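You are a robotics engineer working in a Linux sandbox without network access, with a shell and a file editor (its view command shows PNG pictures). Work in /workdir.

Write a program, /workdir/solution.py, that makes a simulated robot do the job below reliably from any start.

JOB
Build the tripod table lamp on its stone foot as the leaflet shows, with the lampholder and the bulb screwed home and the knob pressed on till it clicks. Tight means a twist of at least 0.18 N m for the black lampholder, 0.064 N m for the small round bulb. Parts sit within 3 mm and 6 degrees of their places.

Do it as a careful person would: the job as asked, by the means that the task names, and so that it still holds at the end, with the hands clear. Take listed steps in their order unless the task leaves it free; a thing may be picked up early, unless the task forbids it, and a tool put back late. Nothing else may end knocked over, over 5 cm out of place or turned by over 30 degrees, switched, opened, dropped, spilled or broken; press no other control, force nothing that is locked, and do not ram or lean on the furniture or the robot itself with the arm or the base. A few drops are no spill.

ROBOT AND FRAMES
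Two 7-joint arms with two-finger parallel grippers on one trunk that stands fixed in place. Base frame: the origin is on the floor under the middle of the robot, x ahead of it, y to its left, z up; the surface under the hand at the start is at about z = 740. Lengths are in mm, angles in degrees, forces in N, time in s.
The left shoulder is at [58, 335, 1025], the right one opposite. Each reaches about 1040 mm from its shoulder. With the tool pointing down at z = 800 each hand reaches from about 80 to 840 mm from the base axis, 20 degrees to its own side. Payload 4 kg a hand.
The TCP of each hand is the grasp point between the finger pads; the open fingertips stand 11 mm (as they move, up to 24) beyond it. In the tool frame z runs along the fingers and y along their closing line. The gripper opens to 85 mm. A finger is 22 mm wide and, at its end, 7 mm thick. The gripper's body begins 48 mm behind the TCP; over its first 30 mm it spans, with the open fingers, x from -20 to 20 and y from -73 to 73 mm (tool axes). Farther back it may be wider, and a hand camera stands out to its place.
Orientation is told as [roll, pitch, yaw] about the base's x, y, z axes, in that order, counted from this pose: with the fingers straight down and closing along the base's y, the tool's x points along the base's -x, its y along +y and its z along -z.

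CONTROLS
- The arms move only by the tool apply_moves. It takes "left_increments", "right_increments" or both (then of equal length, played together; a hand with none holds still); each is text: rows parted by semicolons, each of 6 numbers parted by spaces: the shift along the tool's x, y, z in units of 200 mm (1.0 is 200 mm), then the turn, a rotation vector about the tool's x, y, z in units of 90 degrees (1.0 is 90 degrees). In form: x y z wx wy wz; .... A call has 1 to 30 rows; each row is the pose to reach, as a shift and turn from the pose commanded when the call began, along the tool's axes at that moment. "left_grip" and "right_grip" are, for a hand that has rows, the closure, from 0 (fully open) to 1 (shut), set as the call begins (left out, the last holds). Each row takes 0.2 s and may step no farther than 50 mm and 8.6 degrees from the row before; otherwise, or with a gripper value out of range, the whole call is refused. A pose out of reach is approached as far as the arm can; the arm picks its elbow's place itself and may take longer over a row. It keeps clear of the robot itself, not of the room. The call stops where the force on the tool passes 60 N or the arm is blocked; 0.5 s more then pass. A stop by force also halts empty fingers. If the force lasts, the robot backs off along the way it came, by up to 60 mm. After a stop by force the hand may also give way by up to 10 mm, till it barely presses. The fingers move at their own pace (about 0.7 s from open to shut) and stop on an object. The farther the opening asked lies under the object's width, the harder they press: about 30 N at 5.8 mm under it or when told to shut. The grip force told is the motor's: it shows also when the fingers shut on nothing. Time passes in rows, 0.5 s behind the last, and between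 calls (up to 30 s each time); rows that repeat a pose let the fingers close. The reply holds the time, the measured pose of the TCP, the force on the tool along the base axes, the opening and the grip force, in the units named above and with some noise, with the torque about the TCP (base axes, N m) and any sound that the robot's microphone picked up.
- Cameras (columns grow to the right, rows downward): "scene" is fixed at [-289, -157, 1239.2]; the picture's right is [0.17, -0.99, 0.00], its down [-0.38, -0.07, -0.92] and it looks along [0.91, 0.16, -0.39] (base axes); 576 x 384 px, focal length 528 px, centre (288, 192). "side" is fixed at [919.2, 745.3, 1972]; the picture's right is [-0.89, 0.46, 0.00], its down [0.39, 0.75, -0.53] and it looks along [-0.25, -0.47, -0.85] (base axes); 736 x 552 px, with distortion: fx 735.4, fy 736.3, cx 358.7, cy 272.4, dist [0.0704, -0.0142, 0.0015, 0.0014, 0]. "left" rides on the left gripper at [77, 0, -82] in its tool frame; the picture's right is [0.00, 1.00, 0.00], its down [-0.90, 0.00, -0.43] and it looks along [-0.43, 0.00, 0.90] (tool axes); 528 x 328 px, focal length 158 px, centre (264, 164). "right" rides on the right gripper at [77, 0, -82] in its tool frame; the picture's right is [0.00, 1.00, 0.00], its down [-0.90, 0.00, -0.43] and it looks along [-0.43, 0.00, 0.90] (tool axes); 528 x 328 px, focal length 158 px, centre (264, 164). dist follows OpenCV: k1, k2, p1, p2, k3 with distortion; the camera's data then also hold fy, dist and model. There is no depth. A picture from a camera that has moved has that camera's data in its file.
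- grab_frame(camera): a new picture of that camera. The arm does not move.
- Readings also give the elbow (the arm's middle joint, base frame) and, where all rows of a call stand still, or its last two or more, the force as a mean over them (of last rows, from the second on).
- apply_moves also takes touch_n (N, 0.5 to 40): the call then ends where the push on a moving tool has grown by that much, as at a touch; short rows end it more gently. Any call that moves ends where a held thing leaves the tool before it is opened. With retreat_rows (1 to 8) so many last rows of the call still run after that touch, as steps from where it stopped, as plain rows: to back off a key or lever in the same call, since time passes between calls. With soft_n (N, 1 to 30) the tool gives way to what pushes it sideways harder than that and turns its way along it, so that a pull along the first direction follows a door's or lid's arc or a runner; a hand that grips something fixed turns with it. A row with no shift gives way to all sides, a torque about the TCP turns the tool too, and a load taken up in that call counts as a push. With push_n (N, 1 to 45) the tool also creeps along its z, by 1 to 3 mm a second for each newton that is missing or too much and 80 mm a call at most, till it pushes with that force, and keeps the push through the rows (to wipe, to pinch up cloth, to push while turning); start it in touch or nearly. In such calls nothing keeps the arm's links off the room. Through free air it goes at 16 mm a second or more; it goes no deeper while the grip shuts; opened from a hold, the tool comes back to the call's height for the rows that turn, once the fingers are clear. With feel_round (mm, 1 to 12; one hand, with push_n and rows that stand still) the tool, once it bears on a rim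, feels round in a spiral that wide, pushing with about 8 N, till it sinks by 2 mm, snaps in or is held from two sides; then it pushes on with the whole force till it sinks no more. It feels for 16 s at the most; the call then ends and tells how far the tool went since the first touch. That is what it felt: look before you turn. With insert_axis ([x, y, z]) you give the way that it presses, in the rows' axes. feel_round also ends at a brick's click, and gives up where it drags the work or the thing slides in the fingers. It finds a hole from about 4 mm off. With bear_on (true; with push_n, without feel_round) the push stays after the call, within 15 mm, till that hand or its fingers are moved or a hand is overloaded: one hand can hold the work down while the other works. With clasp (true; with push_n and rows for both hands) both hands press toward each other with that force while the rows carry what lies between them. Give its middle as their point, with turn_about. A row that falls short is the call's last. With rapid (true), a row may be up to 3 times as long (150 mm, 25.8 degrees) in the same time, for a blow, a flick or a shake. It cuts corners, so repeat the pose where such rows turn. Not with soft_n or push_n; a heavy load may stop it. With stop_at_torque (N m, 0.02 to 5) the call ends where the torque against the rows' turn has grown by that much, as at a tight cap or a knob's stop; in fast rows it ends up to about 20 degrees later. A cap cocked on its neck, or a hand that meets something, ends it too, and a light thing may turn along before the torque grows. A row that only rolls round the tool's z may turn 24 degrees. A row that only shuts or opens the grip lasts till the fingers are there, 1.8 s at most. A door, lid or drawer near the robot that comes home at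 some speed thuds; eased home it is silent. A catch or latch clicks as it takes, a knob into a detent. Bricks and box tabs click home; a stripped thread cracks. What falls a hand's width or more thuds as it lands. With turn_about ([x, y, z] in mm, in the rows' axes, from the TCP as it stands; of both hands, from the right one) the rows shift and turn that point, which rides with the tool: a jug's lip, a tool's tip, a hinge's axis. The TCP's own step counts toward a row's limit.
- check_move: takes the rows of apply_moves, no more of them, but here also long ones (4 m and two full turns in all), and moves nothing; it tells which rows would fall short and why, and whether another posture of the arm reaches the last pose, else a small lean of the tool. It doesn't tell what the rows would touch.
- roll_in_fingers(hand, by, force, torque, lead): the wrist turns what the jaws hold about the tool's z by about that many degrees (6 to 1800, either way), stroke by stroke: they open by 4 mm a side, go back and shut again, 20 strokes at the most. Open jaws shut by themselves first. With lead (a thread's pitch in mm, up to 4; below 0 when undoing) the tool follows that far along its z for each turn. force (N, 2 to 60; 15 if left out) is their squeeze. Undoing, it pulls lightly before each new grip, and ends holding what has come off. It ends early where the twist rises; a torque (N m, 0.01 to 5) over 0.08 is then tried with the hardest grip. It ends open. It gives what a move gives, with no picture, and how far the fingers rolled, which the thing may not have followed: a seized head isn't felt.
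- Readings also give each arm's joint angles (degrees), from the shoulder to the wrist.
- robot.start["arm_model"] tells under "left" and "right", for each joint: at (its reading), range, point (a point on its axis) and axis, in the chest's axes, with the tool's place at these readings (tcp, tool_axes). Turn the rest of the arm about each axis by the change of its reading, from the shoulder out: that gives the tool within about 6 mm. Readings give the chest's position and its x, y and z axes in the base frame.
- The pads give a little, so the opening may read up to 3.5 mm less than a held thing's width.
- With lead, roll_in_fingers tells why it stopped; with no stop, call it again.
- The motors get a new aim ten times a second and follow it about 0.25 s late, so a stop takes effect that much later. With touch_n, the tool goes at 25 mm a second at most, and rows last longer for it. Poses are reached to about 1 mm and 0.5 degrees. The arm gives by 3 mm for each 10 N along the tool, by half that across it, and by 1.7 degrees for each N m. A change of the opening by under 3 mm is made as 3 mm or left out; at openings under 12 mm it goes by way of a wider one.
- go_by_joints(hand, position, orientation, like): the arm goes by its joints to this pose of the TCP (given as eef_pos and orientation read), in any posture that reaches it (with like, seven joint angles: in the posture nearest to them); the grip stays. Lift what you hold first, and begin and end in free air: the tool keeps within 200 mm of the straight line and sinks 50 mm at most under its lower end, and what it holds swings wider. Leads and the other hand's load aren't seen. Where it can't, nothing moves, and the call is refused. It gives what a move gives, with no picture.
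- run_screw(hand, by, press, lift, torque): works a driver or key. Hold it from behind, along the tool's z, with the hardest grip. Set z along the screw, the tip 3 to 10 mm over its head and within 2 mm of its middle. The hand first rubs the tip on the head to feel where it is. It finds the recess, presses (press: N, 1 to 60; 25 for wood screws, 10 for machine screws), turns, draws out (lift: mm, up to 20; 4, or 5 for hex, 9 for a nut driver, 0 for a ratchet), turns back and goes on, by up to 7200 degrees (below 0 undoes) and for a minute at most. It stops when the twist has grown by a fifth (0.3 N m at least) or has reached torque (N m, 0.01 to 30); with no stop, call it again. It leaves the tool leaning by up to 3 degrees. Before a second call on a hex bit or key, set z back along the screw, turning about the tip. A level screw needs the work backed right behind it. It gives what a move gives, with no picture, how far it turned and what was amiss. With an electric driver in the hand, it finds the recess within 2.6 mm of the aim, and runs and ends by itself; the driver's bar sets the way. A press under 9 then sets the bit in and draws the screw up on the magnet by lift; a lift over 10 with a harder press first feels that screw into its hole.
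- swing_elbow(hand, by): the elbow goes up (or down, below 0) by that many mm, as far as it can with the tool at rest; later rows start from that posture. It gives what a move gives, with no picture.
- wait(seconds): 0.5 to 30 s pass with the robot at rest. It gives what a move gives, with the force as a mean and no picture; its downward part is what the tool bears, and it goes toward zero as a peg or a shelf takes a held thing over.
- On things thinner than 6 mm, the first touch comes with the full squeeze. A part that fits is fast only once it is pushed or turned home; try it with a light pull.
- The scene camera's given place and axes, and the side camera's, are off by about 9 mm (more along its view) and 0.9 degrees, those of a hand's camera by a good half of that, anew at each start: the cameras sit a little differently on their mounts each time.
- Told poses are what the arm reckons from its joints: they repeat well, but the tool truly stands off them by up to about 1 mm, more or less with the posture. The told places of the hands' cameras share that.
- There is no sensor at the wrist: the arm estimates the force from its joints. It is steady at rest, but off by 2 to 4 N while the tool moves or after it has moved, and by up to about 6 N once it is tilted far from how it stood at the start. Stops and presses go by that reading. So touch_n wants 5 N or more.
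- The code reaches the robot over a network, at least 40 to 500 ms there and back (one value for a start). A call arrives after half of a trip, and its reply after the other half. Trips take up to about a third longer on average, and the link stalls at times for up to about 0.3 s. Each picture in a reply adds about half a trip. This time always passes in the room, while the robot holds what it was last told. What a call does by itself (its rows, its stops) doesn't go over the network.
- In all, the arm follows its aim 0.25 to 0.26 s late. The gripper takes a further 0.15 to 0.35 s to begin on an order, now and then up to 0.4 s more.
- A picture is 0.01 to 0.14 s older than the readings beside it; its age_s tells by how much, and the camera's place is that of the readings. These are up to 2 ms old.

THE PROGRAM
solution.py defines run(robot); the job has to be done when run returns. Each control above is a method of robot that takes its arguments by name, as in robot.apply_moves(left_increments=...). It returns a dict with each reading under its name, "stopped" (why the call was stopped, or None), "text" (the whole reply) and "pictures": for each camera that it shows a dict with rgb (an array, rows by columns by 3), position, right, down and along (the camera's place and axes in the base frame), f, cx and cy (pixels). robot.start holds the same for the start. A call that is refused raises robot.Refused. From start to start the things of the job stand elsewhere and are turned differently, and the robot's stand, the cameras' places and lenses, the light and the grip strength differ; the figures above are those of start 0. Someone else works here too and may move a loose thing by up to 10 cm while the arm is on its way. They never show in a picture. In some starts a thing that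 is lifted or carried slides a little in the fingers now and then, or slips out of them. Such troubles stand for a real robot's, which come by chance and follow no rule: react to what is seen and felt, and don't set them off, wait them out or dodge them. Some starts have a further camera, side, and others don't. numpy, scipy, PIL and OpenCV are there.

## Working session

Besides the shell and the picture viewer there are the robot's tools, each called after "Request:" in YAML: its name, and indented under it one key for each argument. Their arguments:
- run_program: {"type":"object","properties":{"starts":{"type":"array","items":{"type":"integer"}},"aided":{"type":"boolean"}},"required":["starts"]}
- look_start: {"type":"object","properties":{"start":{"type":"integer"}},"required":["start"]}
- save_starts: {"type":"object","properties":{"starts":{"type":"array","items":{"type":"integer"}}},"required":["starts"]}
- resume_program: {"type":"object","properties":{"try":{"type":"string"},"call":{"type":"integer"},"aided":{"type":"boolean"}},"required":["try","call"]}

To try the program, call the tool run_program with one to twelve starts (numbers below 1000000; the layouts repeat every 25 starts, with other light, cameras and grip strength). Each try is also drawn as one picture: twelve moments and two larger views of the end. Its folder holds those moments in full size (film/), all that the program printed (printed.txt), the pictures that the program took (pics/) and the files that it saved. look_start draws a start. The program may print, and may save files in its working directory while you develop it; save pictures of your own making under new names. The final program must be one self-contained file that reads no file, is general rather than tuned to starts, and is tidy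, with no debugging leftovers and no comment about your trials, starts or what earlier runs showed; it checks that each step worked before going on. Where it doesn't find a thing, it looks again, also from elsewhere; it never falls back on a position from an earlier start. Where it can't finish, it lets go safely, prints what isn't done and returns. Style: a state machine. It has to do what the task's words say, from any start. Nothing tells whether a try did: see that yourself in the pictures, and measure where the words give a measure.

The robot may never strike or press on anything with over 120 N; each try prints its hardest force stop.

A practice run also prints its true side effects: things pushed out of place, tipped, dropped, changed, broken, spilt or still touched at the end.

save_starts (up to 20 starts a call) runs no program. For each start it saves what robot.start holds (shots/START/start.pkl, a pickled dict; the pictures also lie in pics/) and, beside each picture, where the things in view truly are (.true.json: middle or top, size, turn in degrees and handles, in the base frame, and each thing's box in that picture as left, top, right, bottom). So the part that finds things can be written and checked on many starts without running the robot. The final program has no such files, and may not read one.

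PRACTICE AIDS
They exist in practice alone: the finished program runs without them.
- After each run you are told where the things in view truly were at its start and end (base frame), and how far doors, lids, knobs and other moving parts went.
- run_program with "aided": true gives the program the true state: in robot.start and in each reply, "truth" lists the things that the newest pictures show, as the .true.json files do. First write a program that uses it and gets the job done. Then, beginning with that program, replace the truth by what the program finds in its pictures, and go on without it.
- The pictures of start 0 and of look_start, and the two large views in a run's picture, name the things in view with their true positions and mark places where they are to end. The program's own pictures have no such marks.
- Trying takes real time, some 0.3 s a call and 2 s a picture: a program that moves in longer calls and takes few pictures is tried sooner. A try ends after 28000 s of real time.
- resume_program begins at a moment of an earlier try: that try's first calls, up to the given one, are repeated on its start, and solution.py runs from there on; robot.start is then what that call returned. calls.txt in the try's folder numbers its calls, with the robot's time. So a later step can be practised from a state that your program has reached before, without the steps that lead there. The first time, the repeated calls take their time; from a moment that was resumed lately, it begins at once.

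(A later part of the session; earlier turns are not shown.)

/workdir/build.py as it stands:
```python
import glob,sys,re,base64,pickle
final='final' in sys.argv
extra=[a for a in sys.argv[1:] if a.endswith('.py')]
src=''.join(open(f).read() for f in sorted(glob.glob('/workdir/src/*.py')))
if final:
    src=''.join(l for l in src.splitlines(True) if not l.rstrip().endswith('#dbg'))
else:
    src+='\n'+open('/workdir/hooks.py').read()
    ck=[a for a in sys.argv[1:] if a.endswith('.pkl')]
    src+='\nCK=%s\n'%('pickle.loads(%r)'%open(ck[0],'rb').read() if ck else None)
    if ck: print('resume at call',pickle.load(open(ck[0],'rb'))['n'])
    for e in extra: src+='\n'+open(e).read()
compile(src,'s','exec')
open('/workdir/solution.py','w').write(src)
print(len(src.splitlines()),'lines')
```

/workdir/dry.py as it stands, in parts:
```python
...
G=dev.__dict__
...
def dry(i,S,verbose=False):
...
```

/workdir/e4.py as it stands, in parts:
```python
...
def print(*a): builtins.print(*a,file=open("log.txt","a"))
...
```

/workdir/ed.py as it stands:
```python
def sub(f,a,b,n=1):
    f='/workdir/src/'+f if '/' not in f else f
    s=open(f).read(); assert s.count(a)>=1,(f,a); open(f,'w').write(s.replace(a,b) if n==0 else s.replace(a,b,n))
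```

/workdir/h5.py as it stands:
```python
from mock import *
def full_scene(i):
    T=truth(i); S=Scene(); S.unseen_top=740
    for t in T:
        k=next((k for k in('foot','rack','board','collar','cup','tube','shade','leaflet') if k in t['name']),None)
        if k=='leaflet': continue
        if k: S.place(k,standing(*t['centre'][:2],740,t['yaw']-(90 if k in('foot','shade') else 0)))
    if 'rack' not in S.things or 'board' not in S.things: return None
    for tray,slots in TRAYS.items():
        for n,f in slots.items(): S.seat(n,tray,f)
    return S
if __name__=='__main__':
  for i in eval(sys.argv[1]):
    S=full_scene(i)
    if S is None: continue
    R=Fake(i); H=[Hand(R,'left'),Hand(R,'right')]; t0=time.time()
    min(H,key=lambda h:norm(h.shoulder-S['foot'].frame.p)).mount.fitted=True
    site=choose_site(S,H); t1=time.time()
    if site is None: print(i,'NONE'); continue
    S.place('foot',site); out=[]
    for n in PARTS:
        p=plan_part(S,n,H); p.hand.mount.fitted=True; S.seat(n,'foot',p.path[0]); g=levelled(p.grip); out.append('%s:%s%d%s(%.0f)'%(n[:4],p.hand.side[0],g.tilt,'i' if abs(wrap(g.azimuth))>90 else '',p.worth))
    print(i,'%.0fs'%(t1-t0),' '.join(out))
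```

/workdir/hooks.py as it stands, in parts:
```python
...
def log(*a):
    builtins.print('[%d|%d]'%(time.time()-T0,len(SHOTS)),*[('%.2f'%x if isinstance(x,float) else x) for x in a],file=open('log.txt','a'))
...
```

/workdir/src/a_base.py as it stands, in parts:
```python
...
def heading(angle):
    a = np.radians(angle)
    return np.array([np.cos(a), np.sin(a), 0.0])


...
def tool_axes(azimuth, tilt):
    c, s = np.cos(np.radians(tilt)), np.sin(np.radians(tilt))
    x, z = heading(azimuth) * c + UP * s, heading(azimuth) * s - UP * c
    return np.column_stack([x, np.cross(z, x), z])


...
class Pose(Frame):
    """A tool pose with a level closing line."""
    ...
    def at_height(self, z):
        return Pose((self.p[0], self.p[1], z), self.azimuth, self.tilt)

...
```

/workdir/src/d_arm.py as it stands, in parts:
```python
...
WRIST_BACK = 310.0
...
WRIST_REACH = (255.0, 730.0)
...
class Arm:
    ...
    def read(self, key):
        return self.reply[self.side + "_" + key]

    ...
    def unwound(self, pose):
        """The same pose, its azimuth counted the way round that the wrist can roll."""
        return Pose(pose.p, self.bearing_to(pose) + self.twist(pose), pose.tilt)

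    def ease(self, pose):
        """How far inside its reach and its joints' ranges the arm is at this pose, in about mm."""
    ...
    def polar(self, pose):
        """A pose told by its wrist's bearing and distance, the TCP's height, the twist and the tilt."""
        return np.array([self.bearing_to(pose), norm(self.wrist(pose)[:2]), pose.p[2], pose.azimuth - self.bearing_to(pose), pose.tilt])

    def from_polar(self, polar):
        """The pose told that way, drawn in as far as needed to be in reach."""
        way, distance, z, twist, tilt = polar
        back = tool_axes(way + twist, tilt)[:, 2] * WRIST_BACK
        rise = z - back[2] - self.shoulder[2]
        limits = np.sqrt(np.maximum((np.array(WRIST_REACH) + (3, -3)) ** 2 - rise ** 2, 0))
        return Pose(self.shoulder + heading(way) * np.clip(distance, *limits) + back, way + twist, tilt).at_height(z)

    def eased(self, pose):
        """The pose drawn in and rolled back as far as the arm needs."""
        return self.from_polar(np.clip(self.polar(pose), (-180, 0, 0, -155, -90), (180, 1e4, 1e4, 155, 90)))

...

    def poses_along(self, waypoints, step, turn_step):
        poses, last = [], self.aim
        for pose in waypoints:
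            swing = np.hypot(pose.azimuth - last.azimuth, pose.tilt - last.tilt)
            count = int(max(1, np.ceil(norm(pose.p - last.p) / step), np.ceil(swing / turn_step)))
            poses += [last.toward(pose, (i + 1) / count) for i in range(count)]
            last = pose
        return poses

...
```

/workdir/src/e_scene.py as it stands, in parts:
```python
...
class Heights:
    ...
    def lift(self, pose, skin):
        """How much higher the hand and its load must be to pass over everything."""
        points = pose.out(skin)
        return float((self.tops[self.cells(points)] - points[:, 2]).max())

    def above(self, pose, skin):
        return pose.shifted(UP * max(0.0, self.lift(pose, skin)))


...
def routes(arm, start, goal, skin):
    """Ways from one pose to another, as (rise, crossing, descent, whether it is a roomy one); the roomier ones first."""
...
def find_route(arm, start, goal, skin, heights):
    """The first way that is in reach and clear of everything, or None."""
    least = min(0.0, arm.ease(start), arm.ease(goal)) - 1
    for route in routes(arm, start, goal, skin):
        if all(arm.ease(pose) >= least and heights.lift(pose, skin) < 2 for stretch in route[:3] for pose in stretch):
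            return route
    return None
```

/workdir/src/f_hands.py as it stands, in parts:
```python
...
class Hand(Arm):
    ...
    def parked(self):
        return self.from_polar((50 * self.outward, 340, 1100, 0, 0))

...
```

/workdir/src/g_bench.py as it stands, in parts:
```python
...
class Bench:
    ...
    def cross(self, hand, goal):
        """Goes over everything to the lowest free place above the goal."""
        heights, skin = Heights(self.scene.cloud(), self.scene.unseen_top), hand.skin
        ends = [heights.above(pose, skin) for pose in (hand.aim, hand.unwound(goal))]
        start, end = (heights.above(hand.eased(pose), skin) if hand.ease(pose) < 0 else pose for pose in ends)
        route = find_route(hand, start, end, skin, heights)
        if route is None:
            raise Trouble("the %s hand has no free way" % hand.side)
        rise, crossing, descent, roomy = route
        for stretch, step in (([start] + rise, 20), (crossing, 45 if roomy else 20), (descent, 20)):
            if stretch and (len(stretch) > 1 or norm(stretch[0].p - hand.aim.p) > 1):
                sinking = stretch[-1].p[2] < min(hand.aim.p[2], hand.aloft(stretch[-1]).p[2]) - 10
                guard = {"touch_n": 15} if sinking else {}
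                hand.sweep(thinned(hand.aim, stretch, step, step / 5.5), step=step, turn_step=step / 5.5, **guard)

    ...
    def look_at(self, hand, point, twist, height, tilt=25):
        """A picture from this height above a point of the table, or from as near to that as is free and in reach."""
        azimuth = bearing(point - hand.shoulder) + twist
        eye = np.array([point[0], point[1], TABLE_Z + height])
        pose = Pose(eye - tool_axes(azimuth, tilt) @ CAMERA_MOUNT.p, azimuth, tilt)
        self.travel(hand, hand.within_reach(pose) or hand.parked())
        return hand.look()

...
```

```bash
cd /workdir; cat > dry2.py <<'E'
from dry import *
fr0=G['find_route']
def fr_(arm,start,goal,skin,heights):
    r=fr0(arm,start,goal,skin,heights)
    if r is None:
        print('NO ROUTE',TAG,'aim',arm.polar(arm.aim),arm.ease(arm.aim),'start',arm.polar(start),arm.ease(start),heights.lift(start,skin),'goal',arm.polar(goal),arm.ease(goal),heights.lift(goal,skin))
        for k,route in enumerate(routes(arm,start,goal,skin)):
            if k<4: print([ (len(s),round(min(arm.ease(p) for p in s)),round(max(heights.lift(p,skin) for p in s))) for s in route[:3] if s])
        raise SystemExit
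    return r
G['find_route']=fr_
for i in eval(sys.argv[1]):
    try: dry(i,full_scene(i))
    except SystemExit: pass
E
timeout 500 python3 dry2.py "[2,23,22]"
```

```text
NO ROUTE [''] aim [  9.92 692.06 966.4  120.08  25.  ] 3.0000000000001137 start [  9.92 692.06 966.4  120.08  25.  ] 3.0000000000001137 -27.297130925501392 goal [ -50.  340. 1100.    0.    0.] 90.95464842031217 -324.00167160382557
[(10, -18, -35), (53, -15, -267), (1, 91, -324)]
[(10, -18, -35), (53, -15, -267), (1, 91, -324)]
[(12, -26, -37), (53, -23, -293), (2, 82, -324)]
[(12, -26, -37), (53, -22, -264), (2, 82, -324)]
NO ROUTE [''] aim [  18.66  593.42 1036.6   -28.66  -15.  ] 34.69820264985816 start [  18.66  593.42 1036.6   -28.66  -15.  ] 34.69820264985816 -18.0 goal [ 16.11 646.71 880.6  -26.11 -15.  ] 64.93999050603941 -9.999951862260332
[(14, -2, -18), (11, 8, -10)]
[(14, -2, -53), (11, 8, -10)]
[(2, 18, -34), (14, -22, -48), (14, -15, -10)]
[(2, 18, -34), (14, -22, -83), (14, -15, -10)]
NO ROUTE [''] aim [ 13.22 687.79 966.4  -64.21 -25.  ] 7.099619548318515 start [ 13.22 687.79 966.4  -64.21 -25.  ] 7.099619548318515 -72.19855725333343 goal [ -50.  340. 1100.    0.    0.] 91.0092582434499 -324.00167160382557
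[(10, -13, -63), (55, -22, -242), (1, 91, -324)]
[(10, -13, -63), (55, -15, -272), (1, 91, -324)]
[(12, -20, -65), (55, -32, -257), (2, 82, -324)]
[(12, -20, -65), (55, -22, -259), (2, 82, -324)]
```

```bash
cd /workdir; python3 - <<'E'
from ed import sub
s=open('src/d_arm.py').read()
i=s.index('    def from_polar('); j=s.index('    def poses_along')
s=s[:i]+'''    def from_polar(self, polar, least=0.0):
        """The pose told that way; rolled back, and drawn in or out, as far as it takes to be in reach."""
        way, distance, z, twist, tilt = polar
        azimuth = way + np.clip(twist, -150, 150)
        back = tool_axes(azimuth, tilt)[:, 2] * WRIST_BACK
        rise = z - back[2] - self.shoulder[2]
        limits = np.sqrt(np.maximum((np.array(WRIST_REACH) + (least + 1, -least - 1)) ** 2 - rise ** 2, 0))
        for change in (*sorted(range(-240, 240, 8), key=abs), 0):
            pose = Pose(self.shoulder + heading(way) * (np.clip(distance, *limits) + change) + back, azimuth, tilt).at_height(z)
            if self.ease(pose) >= least:
                break
        return pose

    def within_reach(self, pose, least=0.0):
        return pose if self.ease(pose) >= least else self.from_polar(self.polar(pose), least)

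'''+s[j:]
open('src/d_arm.py','w').write(s)
sub('g_bench.py','''        ends = [heights.above(pose, skin) for pose in (hand.aim, hand.unwound(goal))]
        start, end = (heights.above(hand.eased(pose), skin) if hand.ease(pose) < 0 else pose for pose in ends)
''','''        start, end = hand.aim, hand.unwound(goal)
        for _ in range(3):
            start, end = (hand.within_reach(heights.above(pose, skin)) for pose in (start, end))
''')
sub('g_bench.py','hand.within_reach(pose) or hand.parked()','hand.within_reach(hand.unwound(pose), 8)')
sub('e_scene.py','least = min(0.0, arm.ease(start), arm.ease(goal)) - 1','least = min(0.0, arm.ease(start), arm.ease(goal)) - 3')
E
(timeout 560 python3 dry2.py "[2,5,8,13,9,3,6,7,1]" > tmp/d1.txt 2>&1 &  timeout 560 python3 dry2.py "[17,18,22,23,19,21,24,11]" > tmp/d2.txt 2>&1; wait); cut -c1-400 tmp/d1.txt tmp/d2.txt | grep -v "is built"
```

```text
2 left [] [] calls 368 sim 714s cpu 7s foot moved 0 0
5 left [] [] calls 383 sim 727s cpu 18s foot moved 0 25
8 left [] [] calls 385 sim 743s cpu 61s foot moved 60 25
13 left [] [] calls 388 sim 745s cpu 35s foot moved 30 25
9 left [] [] calls 336 sim 594s cpu 6s foot moved 0 0
3 left [] [] calls 366 sim 679s cpu 7s foot moved 0 0
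6 left [] [] calls 358 sim 668s cpu 6s foot moved 0 0
7 left [] [] calls 354 sim 656s cpu 6s foot moved 0 0
1 left [] [] calls 355 sim 613s cpu 26s foot moved 45 0
17 left [] [] calls 397 sim 779s cpu 71s foot moved 75 25
18 left [] [] calls 379 sim 713s cpu 48s foot moved 60 0
22 left [] [] calls 386 sim 734s cpu 30s foot moved 45 0
23 left [] [] calls 374 sim 734s cpu 8s foot moved 0 0
19 left [] [] calls 366 sim 698s cpu 7s foot moved 0 0
21 left [] [] calls 367 sim 694s cpu 7s foot moved 0 0
24 left [] [] calls 374 sim 667s cpu 13s foot moved 0 25
11 left [] [] calls 355 sim 653s cpu 6s foot moved 0 0
```

```bash
cd /workdir; python3 build.py
```

```text
1932 lines
```

Request:
run_program:
  starts: [109,103,117,108]

```text
start 109: the program ran to its end; ended at 706 s after 459 calls; force stops 0; side effects: tl leg2 is still touched; picture: runs/020_start109/film.png
truly, at the start (base frame, mm): stone lamp foot middle [641.0, -141.0, 825.0], turned 95.0 degrees; oak lamp leg middle [563.0, 107.0, 804.0], turned -157.0 degrees; oak lamp leg middle [579.0, 69.0, 804.0], turned -157.0 degrees; oak lamp leg middle [595.0, 30.0, 804.0], turned -157.0 degrees; brass leg collar middle [813.0, -47.0, 748.0], turned 53.0 degrees; walnut bead middle [350.0, -61.0, 766.0], turned -133.0 degrees; brass neck sleeve middle [309.0, -105.0, 766.0], turned -133.0 degrees; brass lamp cup middle [650.0, 247.0, 746.0], turned 12.0 degrees; cream cover sleeve middle [397.0, -104.0, 774.0], turned -133.0 degrees; opal diffuser tube middle [773.0, 69.0, 786.0], turned 82.0 degrees; navy lampshade middle [469.0, -283.0, 787.0], turned -24.0 degrees; black lampholder middle [356.0, -148.0, 775.0], turned -133.0 degrees; small round bulb middle [315.0, -192.0, 779.0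], turned -133.0 degrees; black dimmer knob middle [268.0, -149.0, 766.0], turned -133.0 degrees; lamp fittings board middle [332.0, -127.0, 753.0], turned -133.0 degrees; leg rack middle [577.0, 67.0, 751.0], turned -157.0 degrees
truly, at the end (base frame, mm): stone lamp foot middle [640.0, -141.0, 825.0], turned 95.0 degrees; oak lamp leg middle [609.0, -143.0, 805.0], turned -175.0 degrees; oak lamp leg middle [657.0, -166.0, 805.0], turned -55.0 degrees; oak lamp leg middle [273.0, -585.0, 1056.0], turned 131.0 degrees; brass leg collar middle [813.0, -47.0, 748.0], turned 53.0 degrees; walnut bead middle [350.0, -61.0, 766.0], turned -133.0 degrees; brass neck sleeve middle [309.0, -105.0, 766.0], turned -133.0 degrees; brass lamp cup middle [650.0, 247.0, 746.0], turned 12.0 degrees; cream cover sleeve middle [397.0, -104.0, 774.0], turned -133.0 degrees; opal diffuser tube middle [773.0, 69.0, 786.0], turned 82.0 degrees; navy lampshade middle [469.0, -283.0, 787.0], turned -24.0 degrees; black lampholder middle [356.0, -148.0, 775.0], turned -133.0 degrees; small round bulb middle [315.0, -192.0, 779.0], turned -133.0 degrees; black dimmer knob middle [687.0, -137.0, 771.0], turned 51.0 degrees
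Not done: leg 3, collar, bead, sleeve, cup, holder, cover, bulb, tube, shade (the right hand was stopped: fell short).

start 103: the program ran to its end; ended at 1289 s after 902 calls; force stops 0; side effects: none; picture: runs/020_start103/film.png
truly, at the start (base frame, mm): stone lamp foot middle [451.0, 387.0, 825.0], turned -169.0 degrees; oak lamp leg middle [388.0, 536.0, 804.0], turned -72.0 degrees; oak lamp leg middle [428.0, 549.0, 804.0], turned -72.0 degrees; oak lamp leg middle [468.0, 562.0, 804.0], turned -72.0 degrees; brass leg collar middle [287.0, 366.0, 748.0], turned 141.0 degrees; walnut bead middle [255.0, 262.0, 766.0], turned -98.0 degrees; brass neck sleeve middle [246.0, 203.0, 766.0], turned -98.0 degrees; brass lamp cup middle [251.0, 568.0, 746.0], turned -142.0 degrees; cream cover sleeve middle [319.0, 253.0, 774.0], turned -98.0 degrees; opal diffuser tube middle [492.0, 667.0, 786.0], turned -20.0 degrees; navy lampshade middle [481.0, 200.0, 787.0], turned -102.0 degrees; black lampholder middle [310.0, 193.0, 775.0], turned -98.0 degrees; small round bulb middle [301.0, 134.0, 779.0], turned -98.0 degrees; black dimmer knob middle [238.0, 144.0, 766.0], turned -98.0 degrees; leg rack middle [429.0, 546.0, 751.0], turned -72.0 degrees; lamp fittings board middle [278.0, 198.0, 753.0], turned -98.0 degrees
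truly, at the end (base frame, mm): stone lamp foot middle [451.0, 387.0, 825.0], turned -168.0 degrees; oak lamp leg middle [474.0, 408.0, 805.0], turned 42.0 degrees; oak lamp leg middle [457.0, 357.0, 805.0], turned -78.0 degrees; oak lamp leg middle [422.0, 397.0, 805.0], turned 162.0 degrees; brass leg collar middle [452.0, 388.0, 858.0], turned 92.0 degrees; walnut bead middle [451.0, 388.0, 874.0], turned -176.0 degrees; brass neck sleeve middle [246.0, 203.0, 766.0], turned -98.0 degrees; brass lamp cup middle [251.0, 568.0, 746.0], turned -142.0 degrees; cream cover sleeve middle [319.0, 253.0, 774.0], turned -98.0 degrees; opal diffuser tube middle [492.0, 667.0, 786.0], turned -20.0 degrees; navy lampshade middle [481.0, 200.0, 787.0], turned -102.0 degrees; black lampholder middle [268.0, 222.0, 775.0], turned -101.0 degrees; small round bulb middle [301.0, 134.0, 779.0], turned -98.0 degrees; black dimmer knob middle [442.0, 433.0, 771.0], turned 176.0 degrees; lamp fittings board middle [278.0, 198.0, 753.0], turned -98.0 degrees; leg rack middle [428.0, 546.0, 751.0], turned -73.0 degrees
Not done: sleeve, cup, holder, cover, bulb, tube, shade (the right hand was stopped: fell short).

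start 117: the program ran to its end; ended at 175 s after 74 calls; force stops 0; side effects: none; picture: runs/020_start117/film.png
truly, at the start (base frame, mm): stone lamp foot middle [665.0, -24.0, 825.0], turned 165.0 degrees; oak lamp leg middle [739.0, 196.0, 804.0], turned -145.0 degrees; oak lamp leg middle [763.0, 162.0, 804.0], turned -145.0 degrees; oak lamp leg middle [788.0, 128.0, 804.0], turned -145.0 degrees; brass leg collar middle [689.0, 280.0, 748.0], turned 134.0 degrees; walnut bead middle [471.0, 110.0, 766.0], turned -139.0 degrees; brass neck sleeve middle [425.0, 71.0, 766.0], turned -139.0 degrees; brass lamp cup middle [964.0, 153.0, 746.0], turned 141.0 degrees; cream cover sleeve middle [512.0, 62.0, 774.0], turned -139.0 degrees; opal diffuser tube middle [573.0, 210.0, 786.0], turned -98.0 degrees; navy lampshade middle [565.0, -234.0, 787.0], turned 4.0 degrees; black lampholder middle [467.0, 22.0, 775.0], turned -139.0 degrees; small round bulb middle [421.0, -17.0, 779.0], turned -139.0 degrees; black dimmer knob middle [380.0, 32.0, 766.0], turned -139.0 degrees; lamp fittings board middle [446.0, 47.0, 753.0], turned -139.0 degrees
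truly, at the end (base frame, mm): stone lamp foot middle [665.0, -24.0, 825.0], turned 165.0 degrees; oak lamp leg middle [739.0, 196.0, 804.0], turned -145.0 degrees; oak lamp leg middle [763.0, 162.0, 804.0], turned -145.0 degrees; oak lamp leg middle [788.0, 128.0, 804.0], turned -145.0 degrees; brass leg collar middle [689.0, 280.0, 748.0], turned 134.0 degrees; walnut bead middle [471.0, 110.0, 766.0], turned -139.0 degrees; brass neck sleeve middle [425.0, 71.0, 766.0], turned -139.0 degrees; brass lamp cup middle [964.0, 153.0, 746.0], turned 141.0 degrees; cream cover sleeve middle [512.0, 62.0, 774.0], turned -139.0 degrees; opal diffuser tube middle [573.0, 210.0, 786.0], turned -98.0 degrees; navy lampshade middle [565.0, -234.0, 787.0], turned 4.0 degrees; black lampholder middle [467.0, 22.0, 775.0], turned -139.0 degrees; small round bulb middle [421.0, -17.0, 779.0], turned -139.0 degrees; black dimmer knob middle [380.0, 32.0, 766.0], turned -139.0 degrees; leg rack middle [761.0, 160.0, 751.0], turned -145.0 degrees; lamp fittings board middle [446.0, 47.0, 753.0], turned -139.0 degrees
Not done: knob, leg 1, leg 2, leg 3, collar, bead, sleeve, cup, holder, cover, bulb, tube, shade (the left hand was stopped: fell short).

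start 108: the program ran to its end; ended at 645 s after 352 calls; force stops 0; side effects: tl leg2 is still touched; picture: runs/020_start108/film.png
truly, at the start (base frame, mm): stone lamp foot middle [690.0, -93.0, 825.0], turned 76.0 degrees; oak lamp leg middle [635.0, 177.0, 804.0], turned -132.0 degrees; oak lamp leg middle [666.0, 149.0, 804.0], turned -132.0 degrees; oak lamp leg middle [697.0, 121.0, 804.0], turned -132.0 degrees; brass leg collar middle [548.0, 33.0, 748.0], turned -33.0 degrees; walnut bead middle [456.0, 9.0, 766.0], turned -145.0 degrees; brass neck sleeve middle [407.0, -25.0, 766.0], turned -145.0 degrees; brass lamp cup middle [720.0, 247.0, 746.0], turned 27.0 degrees; cream cover sleeve middle [493.0, -43.0, 774.0], turned -145.0 degrees; opal diffuser tube middle [856.0, 37.0, 786.0], turned 34.0 degrees; navy lampshade middle [585.0, -298.0, 787.0], turned -176.0 degrees; black lampholder middle [444.0, -78.0, 775.0], turned -145.0 degrees; small round bulb middle [395.0, -112.0, 779.0], turned -145.0 degrees; black dimmer knob middle [358.0, -60.0, 766.0], turned -145.0 degrees; leg rack middle [664.0, 147.0, 751.0], turned -132.0 degrees; lamp fittings board middle [425.0, -52.0, 753.0], turned -145.0 degrees
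truly, at the end (base frame, mm): stone lamp foot middle [629.0, -84.0, 825.0], turned 100.0 degrees; oak lamp leg middle [599.0, -90.0, 805.0], turned -170.0 degrees; oak lamp leg middle [640.0, -55.0, 805.0], turned 70.0 degrees; oak lamp leg middle [263.0, -585.0, 1059.0], turned 130.0 degrees; brass leg collar middle [548.0, 33.0, 748.0], turned -33.0 degrees; walnut bead middle [456.0, 9.0, 766.0], turned -145.0 degrees; brass neck sleeve middle [407.0, -25.0, 766.0], turned -145.0 degrees; brass lamp cup middle [720.0, 247.0, 746.0], turned 27.0 degrees; cream cover sleeve middle [493.0, -43.0, 774.0], turned -145.0 degrees; opal diffuser tube middle [856.0, 37.0, 786.0], turned 34.0 degrees; navy lampshade middle [585.0, -298.0, 787.0], turned -176.0 degrees; black lampholder middle [444.0, -78.0, 775.0], turned -145.0 degrees; small round bulb middle [395.0, -112.0, 779.0], turned -145.0 degrees; black dimmer knob middle [676.0, -76.0, 771.0], turned 85.0 degrees
Not done: leg 3, collar, bead, sleeve, cup, holder, cover, bulb, tube, shade (the right hand was stopped: fell short).
```

```bash
cd /workdir; cat > lg.sh <<'E'
#!/bin/bash
sed 's/the force on the tool changed by as much as was asked; the commanded pose now lies on the row.s line, as far along as the tool got/TOUCH/; s/ J \[.*//; s/  */ /g; s/\[ /[/g; s/ \]/]/g' runs/$1/log.txt | grep -v "${2:-zzzz}" | cut -c1-${3:-200}
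E
./lg.sh 020_start109 "\] cal\|\] find"
```

```text
[10|1] overview [645.35 -142.38 740.] [0.74]
[75|8] mount right [-3.21 4.1 7.9 -0.35 -0.09 0.7 -0.3]
[80|9] confirm foot [-0.12 -0.33 0.] -0.14 0.98 92
[80|9] shaft [47.48 2.86 3.78]
[85|9] site 0.00 [0. 0. 0.] 0.00 -14.91
[85|9] ===== knob right 15.00 0.00 -14.61
[91|10] confirm board [0.28 0.35 0.] -0.02 0.95 273
[91|10] confirm knob [-0.28 0.07 0.] 1.00 17
[96|11] confirm board [-0.42 -0.19 0.] 0.05 0.96 278
[96|11] confirm knob [0.3 0.02 0.] 0.96 23
[102|12] grasp knob op 22.00 y -0.03 seen [-0.19 -0.02 0.46] [0. -0.31 0.] 0.77
[114|13] track knob [-0.28 0.04 0.09] [-0.01 -1.35 0.] share 1.00/0.77 op -0.4
[114|13] confirm foot [0.3 0.03 0.] 0.12 0.99 92
[123|14] track knob [-0.11 0.06 -0.06] [-0.01 -0.72 0.] share 1.00/0.77 op -0.4
[123|14] confirm foot [-0. -0.15 0.] -0.04 0.92 92
[131|14] try knob [0. 0.] level 23.8 off [-0.23 -0.74] F [-0.9 -0.1 0.5]
[140|14] pressed right p [686.2 -134.8 804.1] d [0.87 0.37 24.72] F [-13.1 -6.2 34.2] op 0.00 g 29.00 stop None ['heard: snap']
[145|15] confirm foot [0.02 -0.01 0.] -0.04 0.97 122
[145|15] check knob [-0.68 -0.69 -0.9] [0.36 0.89 0.] 1.00 17
[145|15] ===== leg 1 right 15.00 180.00 -8.67
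[149|16] confirm rack [0.59 0.21 0.] -0.04 0.91 153
[149|16] confirm leg 1 [0.01 0.04 0.] 0.88 34
[153|17] confirm rack [-0.44 -0.08 0.] -0.00 0.86 116
[153|17] confirm leg 1 [0.06 -0.05 0.] 0.73 18
[159|18] grasp leg 1 op 9.90 y -0.25 seen [3.25 -0.08 1.78] [-0.03 2.54 -0.] 0.75
[167|19] track leg 1 [1.09 -0.03 1.73] [-0.01 0.31 0.] share 0.76/0.75 op 0.0
[167|19] SLID
[167|19] confirm foot [0.06 0.74 0.] 0.06 0.96 121
[175|20] track leg 1 [2.15 -0.01 2.95] [-0.01 1.06 0.] share 0.88/0.75 op 0.0
[175|20] SLID
[175|20] confirm foot [-0.25 -0.27 0.] -0.03 0.97 94
[181|20] try leg 1 [0. 0.] level 19.2 off [-0.07 -0.24] F [-0.3 0.2 -0.9]
[184|21] track leg 1 [3.22 0.2 4.32] [-0.03 1.85 0.] share 0.93/0.75 op 0.0
[184|21] SLID
[192|21] try leg 1 [0.82 0.47] level 7.0 off [-1.23 0.16] F [-0.7 0.5 3.4]
[196|22] confirm foot [0.19 -0.06 0.] -0.10 0.94 128
[196|22] check leg 1 [-0.08 0.07 -0.32] [0.21 0.17 -0.09] 0.94 33
[196|22] ===== leg 2 right 15.00 180.00 -11.60
[199|23] confirm rack [1.27 -0.1 0.] 0.15 0.92 112
[199|23] confirm leg 2 [-0.07 0.1 0.] 0.87 34
[203|24] confirm rack [-1.13 -0.08 0.] -0.07 0.87 85
[203|24] confirm leg 2 [0.05 -0.05 0.] 0.88 18
[209|25] grasp leg 2 op 9.90 y 0.21 seen [-1.64 -0.38 0.6] [-0.01 -0.7 -0.] 0.72
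[218|26] track leg 2 [1.75 -0. 0.95] [0.02 1.28 0.] share 1.00/0.72 op 0.0
[218|26] SLID
[218|26] confirm foot [-0.07 -0.04 0.] 0.14 0.97 142
[226|27] track leg 2 [1.28 -0.03 0.66] [0.04 1.02 0.] share 0.92/0.72 op 0.0
[226|27] confirm foot [0.29 -0.04 0.] -0.16 0.95 126
[235|27] try leg 2 [0. 0.] level 20.5 off [-0.48 0.02] F [-3.2 -0.8 9.7]
[238|28] track leg 2 [3.03 0.18 1.5] [0. 2.1 0.] share 0.73/0.72 op 0.0
[244|28] try leg 2 [0.82 0.47] level 20.5 off [-0.53 0.7] F [0.8 1. -1.5]
[247|29] track leg 2 [-2.53 0.08 -0.84] [0.02 -0.7 0.] share 0.94/0.72 op 0.0
[247|29] SLID
[254|29] try leg 2 [-0.82 -0.48] level 22.3 off [0.61 -0.83] F [-1. -2. 0.5]
[257|30] track leg 2 [-1.76 -0.24 -2.75] [-0.01 -0.86 0.] share 0.75/0.72 op 0.0
[257|30] SLID
[262|30] try leg 2 [0. 0.95] level 24.3 off [0.42 0.31] F [1.2 -2.4 1.3]
[265|31] track leg 2 [-0.28 -0.05 -2.25] [0.02 -0.12 0.] share 0.69/0.72 op 0.0
[265|31] SLID
[274|31] try leg 2 [-0. -0.95] level 10.3 off [1.72 -0.22] F [0.4 -0.1 -0.3]
[278|32] confirm foot [-0.34 0.06 0.] 0.15 0.89 130
[278|32] check leg 2 [-0.11 -0.25 0.03] [-0.13 -0.51 -0.02] 0.94 23
[278|32] ===== leg 3 right 7.00 180.00 -9.92
[283|33] confirm rack [-0.68 -0.23 0.] 0.05 0.87 70
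[283|33] confirm leg 3 [0.13 0.02 0.] 0.99 22
[286|34] confirm rack [0.06 -0.06 0.] -0.07 0.93 55
[286|34] confirm leg 3 [0.15 0. 0.] 0.89 18
[292|35] grasp leg 3 op 9.90 y -1.52 seen [0.41 0.1 -0.02] [0.02 0.18 0.] 0.76
[306|36] track leg 3 [1.32 -0.05 1.11] [0.01 0.8 0.] share 1.00/0.76 op 0.0
[306|36] SLID
[306|36] confirm foot [-0.15 0.59 0.] -0.50 0.96 147
[316|37] track leg 3 [1.63 -0.06 1.03] [0.03 0.88 0.] share 0.98/0.76 op 0.0
[316|37] confirm foot [0.08 -0.15 0.] -0.03 0.83 153
[323|37] try leg 3 [0. 0.] level 20.3 off [-0.47 -0.47] F [0.6 -0.4 -1.1]
[326|38] track leg 3 [-0.01 -0.04 3.44] [0. 1.04 -0.] share 0.70/0.76 op 0.0
[326|38] SLID
[333|38] try leg 3 [0.82 0.47] level 18.2 off [1.69 -0.91] F [0.6 -0.7 -0.9]
[336|39] track leg 3 [-0.06 0.2 4.76] [0.02 0.8 0.] share 0.51/0.76 op 0.0
[344|39] try leg 3 [-0.82 -0.48] level 17.8 off [0.69 1.06] F [1.2 -0.8 0.1]
[348|40] track leg 3 [4.26 -0.51 5.19] [-0.04 2.81 0.] share 0.75/0.76 op 0.0
[348|40] SLID
[356|40] try leg 3 [0. 0.95] level 17.5 off [1.38 -0.94] F [1.8 -0.5 0.8]
[360|41] track leg 3 [3.86 -0.75 5.57] [-0.06 3.08 0.] share 0.81/0.76 op 0.0
[368|41] try leg 3 [-0. -0.95] level 17.4 off [-0.64 0.5] F [-1.6 2.6 6.3]
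[371|42] track leg 3 [4.61 -1.13 5.27] [-0.07 2.34 0.] share 0.43/0.76 op 0.0
[380|42] try leg 3 [-0.82 0.47] level 17.0 off [1.08 0.3] F [-0.6 0.4 -0.7]
[383|43] track leg 3 [3.49 -0.84 4.01] [-0.06 2.71 0.] share 0.71/0.76 op 0.0
[392|43] try leg 3 [0.82 -0.48] level 17.2 off [0.03 -0.92] F [0.9 -1.8 -1.6]
[395|44] track leg 3 [7.07 -0.01 4.17] [-0.01 4.23 0.] share 0.89/0.76 op 0.0
[395|44] SLID
[404|44] try leg 3 [1.65 0.95] level 18.7 off [2.48 -1.94] F [-0.3 0.4 -0.5]
[407|45] track leg 3 [6.25 0.1 1.73] [-0.01 3.1 0.] share 0.68/0.76 op 0.0
[407|45] SLID
[413|45] try leg 3 [-1.65 -0.95] level 20.7 off [-1.17 1.74] F [2.1 0.1 -1.6]
[417|46] track leg 3 [7.4 -0.13 1.72] [-0.04 4.15 0.] share 0.37/0.76 op 0.0
[423|46] try leg 3 [0. 1.9] level 20.8 off [1.95 0.86] F [0.2 -0.9 0.3]
[426|47] track leg 3 [6.99 -0.51 0.63] [-0.09 3.44 0.] share 0.87/0.76 op 0.0
[432|47] try leg 3 [-0. -1.9] level 21.2 off [-1.42 -1.3] F [0.7 0.1 -0.4]
[436|48] track leg 3 [10.28 0.08 1.72] [-0.01 5.7 -0.] share 0.65/0.76 op 0.0
[436|48] SLID
[442|48] try leg 3 [-1.65 0.95] level 21.1 off [-0.21 2.05] F [-0.5 0.5 -1.2]
[444|49] track leg 3 [9.94 -0.1 0.51] [-0.02 5.51 -0.] share 0.29/0.76 op 0.0
[450|49] try leg 3 [1.65 -0.95] level 21.2 off [0.04 -1.89] F [0.3 0.6 -1.]
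[453|50] track leg 3 [14.88 0.29 -1.58] [0.02 6.51 -0.] share 0.53/0.76 op 0.0
[453|50] SLID
[458|50] try leg 3 [0.95 1.65] level 24.5 off [1.84 -0.14] F [1.1 1. -0.6]
[461|51] track leg 3 [13.79 0.48 -3.02] [0.05 6.29 -0.] share 0.71/0.76 op 0.0
[461|51] SLID
[466|51] try leg 3 [-0.95 -1.65] level 25.7 off [-2.34 0.19] F [1.5 -0.5 -0.3]
[468|52] track leg 3 [11.97 0.37 -1.96] [-0. 5.3 -0.] share 0.45/0.76 op 0.0
[468|52] SLID
[474|52] try leg 3 [-0.95 1.65] level 24.9 off [1.59 2.45] F [-0.6 1.1 0.5]
[476|53] track leg 3 [11.55 -0.11 -2.18] [-0.08 5.93 -0.01] share 0.71/0.76 op 0.0
[482|53] try leg 3 [0.95 -1.65] level 24.8 off [-1.32 -0.95] F [1. -1.5 0.6]
[485|54] track leg 3 [13.57 0.3 -3.29] [-0.02 4.93 -0.01] share 0.56/0.76 op 0.0
[485|54] SLID
[490|54] try leg 3 [-1.9 0.] level 26.2 off [-0.48 1.67] F [0.9 -0.3 -0.4]
[493|55] track leg 3 [12.09 -0.46 -2.79] [-0.15 4.57 -0.01] share 0.48/0.76 op 0.0
[493|55] SLID
[498|55] try leg 3 [1.9 -0.] level 25.8 off [0.18 -0.92] F [0.6 -2.3 -2.2]
[501|56] track leg 3 [15.27 0.19 -3.64] [-0.01 6.03 -0.] share 0.56/0.76 op 0.0
[501|56] SLID
[501|56] TROUBLE the leg 3 does not go in
[508|58] track leg 3 [12.26 0.11 -2.11] [-0.01 5. -0.] share 0.45/0.76 op 0.0
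[508|58] SLID
[508|58] confirm foot [-0.41 -0.64 0.] -0.03 0.89 141
[516|59] track leg 3 [7.15 0.01 0.84] [-0.03 3.19 -0.] share 0.77/0.76 op 0.0
[516|59] SLID
[516|59] confirm foot [0.21 -0.07 0.] 0.16 0.77 156
[523|59] try leg 3 [0. 0.] level 21.7 off [0.03 -0.49] F [0.2 0.8 -1.5]
[526|60] track leg 3 [8.44 0.03 4.04] [-0.03 5.53 -0.] share 0.62/0.76 op 0.0
[526|60] SLID
[530|60] TROUBLE the right hand was stopped: fell short
[539|62] track leg 3 [7.03 -0.01 3.78] [-0.01 4.27 -0.] share 0.79/0.76 op 0.0
[539|62] confirm foot [-0.19 0.12 0.] 0.05 0.91 131
[548|63] track leg 3 [7.06 0.01 3.72] [-0.02 4.26 -0.] share 0.80/0.76 op 0.0
[548|63] confirm foot [0.13 -0.02 0.] 0.06 0.81 164
[553|63] TROUBLE the right hand was stopped: fell short
[562|65] track leg 3 [7.82 -0.01 4.13] [-0.01 4.75 0.] share 0.75/0.76 op 0.0
[562|65] confirm foot [-0.57 -0.14 0.] -0.17 0.96 131
[571|66] track leg 3 [7.41 0.02 4.04] [-0.01 4.54 0.] share 0.79/0.76 op 0.0
[571|66] confirm foot [0.31 -0. 0.] 0.12 0.80 161
[576|66] TROUBLE the right hand was stopped: fell short
[587|68] track leg 3 [7.52 -0.01 4.06] [-0.01 4.68 0.] share 0.75/0.76 op 0.0
[587|68] confirm foot [-0.46 -0.15 0.] -0.09 0.91 131
[598|69] track leg 3 [7.92 0. 4.27] [-0.01 4.88 0.] share 0.78/0.76 op 0.0
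[598|69] confirm foot [0.27 -0.26 0.] 0.20 0.82 161
[604|69] TROUBLE the right hand was stopped: fell short
[614|71] track leg 3 [7.45 -0.01 3.95] [-0.01 4.65 0.] share 0.79/0.76 op 0.0
[614|71] confirm foot [-0.13 -0.12 0.] 0.16 0.91 131
[622|72] track leg 3 [7.88 0. 4.22] [-0.01 4.9 0.] share 0.80/0.76 op 0.0
[623|72] confirm foot [0.04 -0.06 0.] 0.14 0.77 164
[629|72] TROUBLE the right hand was stopped: fell short
[637|72] END ['leg 3', 'collar', 'bead', 'sleeve', 'cup', 'holder', 'cover', 'bulb', 'tube', 'shade']
```

```bash
cd /workdir; ./lg.sh 020_start117 "\] cal\|\] find"; tail -32 runs/020_start117/trace.txt | cut -c1-250 | head -20
```

```text
[9|1] overview [671.95 -30.98 740.] [0.8]
[72|8] mount right [6.42 -0.5 -4.44 -0.5 0.32 0.02 -0.62]
[78|9] confirm foot [-0.08 -0.06 0.] 0.02 1.00 92
[78|9] shaft [1.65 97.67 1.91]
[115|9] site 10.50 [-44.98 1.48 0.] 25.00 -29.94
[120|9] site 10.50 [-40.14 20.35 0.] 25.00 -28.83
[138|9] site 12.17 [-59.97 1.97 0.] 25.00 -24.63
[162|9] site 13.83 [-74.96 2.47 0.] 25.00 -16.45
[181|9] TROUBLE the left hand was stopped: fell short
[184|10] TROUBLE the left hand was stopped: fell short
[186|11] TROUBLE the left hand was stopped: fell short
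[189|12] TROUBLE the left hand was stopped: fell short
[191|13] TROUBLE the left hand was stopped: fell short
[194|14] TROUBLE the left hand was stopped: fell short
[194|14] TROUBLE the left hand was stopped: fell short
[194|14] END ['knob', 'leg 1', 'leg 2', 'leg 3', 'collar', 'bead', 'sleeve', 'cup', 'holder', 'cover', 'bulb', 'tube', 'shade']
53 apply_moves {'left_increments': '1 rows -> [ 2.54  0.   -5.44  0.    0.    0.  ]'}
      => t155.4 p[684.5, 121.0, 1105.2] o[-0.3, 22.5, 93.7] F[-1.1, 0.8, -1.1] T[-0.25, -0.17, 0.08] op85.0 J[175 -60  91  24  55 105  56]
54 wait {'seconds': 1.0}
55 wait {'seconds': 0.5}
56 grab_frame #10
57 apply_moves {'left_increments': '1 rows -> [0. 0. 0. 0. 0. 0.]', 'left_grip': 0.0}
      => t159.2 p[684.4, 120.9, 1105.4] o[-0.4, 22.5, 93.7] F[-1.2, 0.6, -1.1] T[-0.22, -0.19, 0.09] op85.0 J[175 -60  91  24  55 105  56]
58 apply_moves {'left_increments': '1 rows -> [0. 0. 0. 0. 0. 0.]'}
      => t160.1 p[684.4, 120.9, 1105.4] o[-0.4, 22.5, 93.7] F[-1.1, 0.6, -1.0] T[-0.21, -0.17, 0.08] op85.0 J[175 -60  91  24  55 105  56]
59 wait {'seconds': 1.0}
60 wait {'seconds': 0.5}
61 grab_frame #11
62 apply_moves {'left_increments': '1 rows -> [0. 0. 0. 0. 0. 0.]', 'left_grip': 0.0}
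      => t163.8 p[684.4, 120.9, 1105.4] o[-0.4, 22.5, 93.7] F[-1.2, 0.9, -1.2] T[-0.26, -0.19, 0.08] op85.0 J[175 -60  91  24  55 105  56]
63 apply_moves {'left_increments': '1 rows -> [0. 0. 0. 0. 0. 0.]'}
      => t164.7 p[684.4, 120.9, 1105.4] o[-0.4, 22.5, 93.7] F[-1.0, 0.8, -1.1] T[-0.24, -0.16, 0.08] op85.0 J[175 -60  91  24  55 105  56]
64 wait {'seconds': 1.0}
65 wait {'seconds': 0.5}
66 grab_frame #12
67 apply_moves {'left_increments': '1 rows -> [0. 0. 0. 0. 0. 0.]', 'left_grip': 0.0}
```

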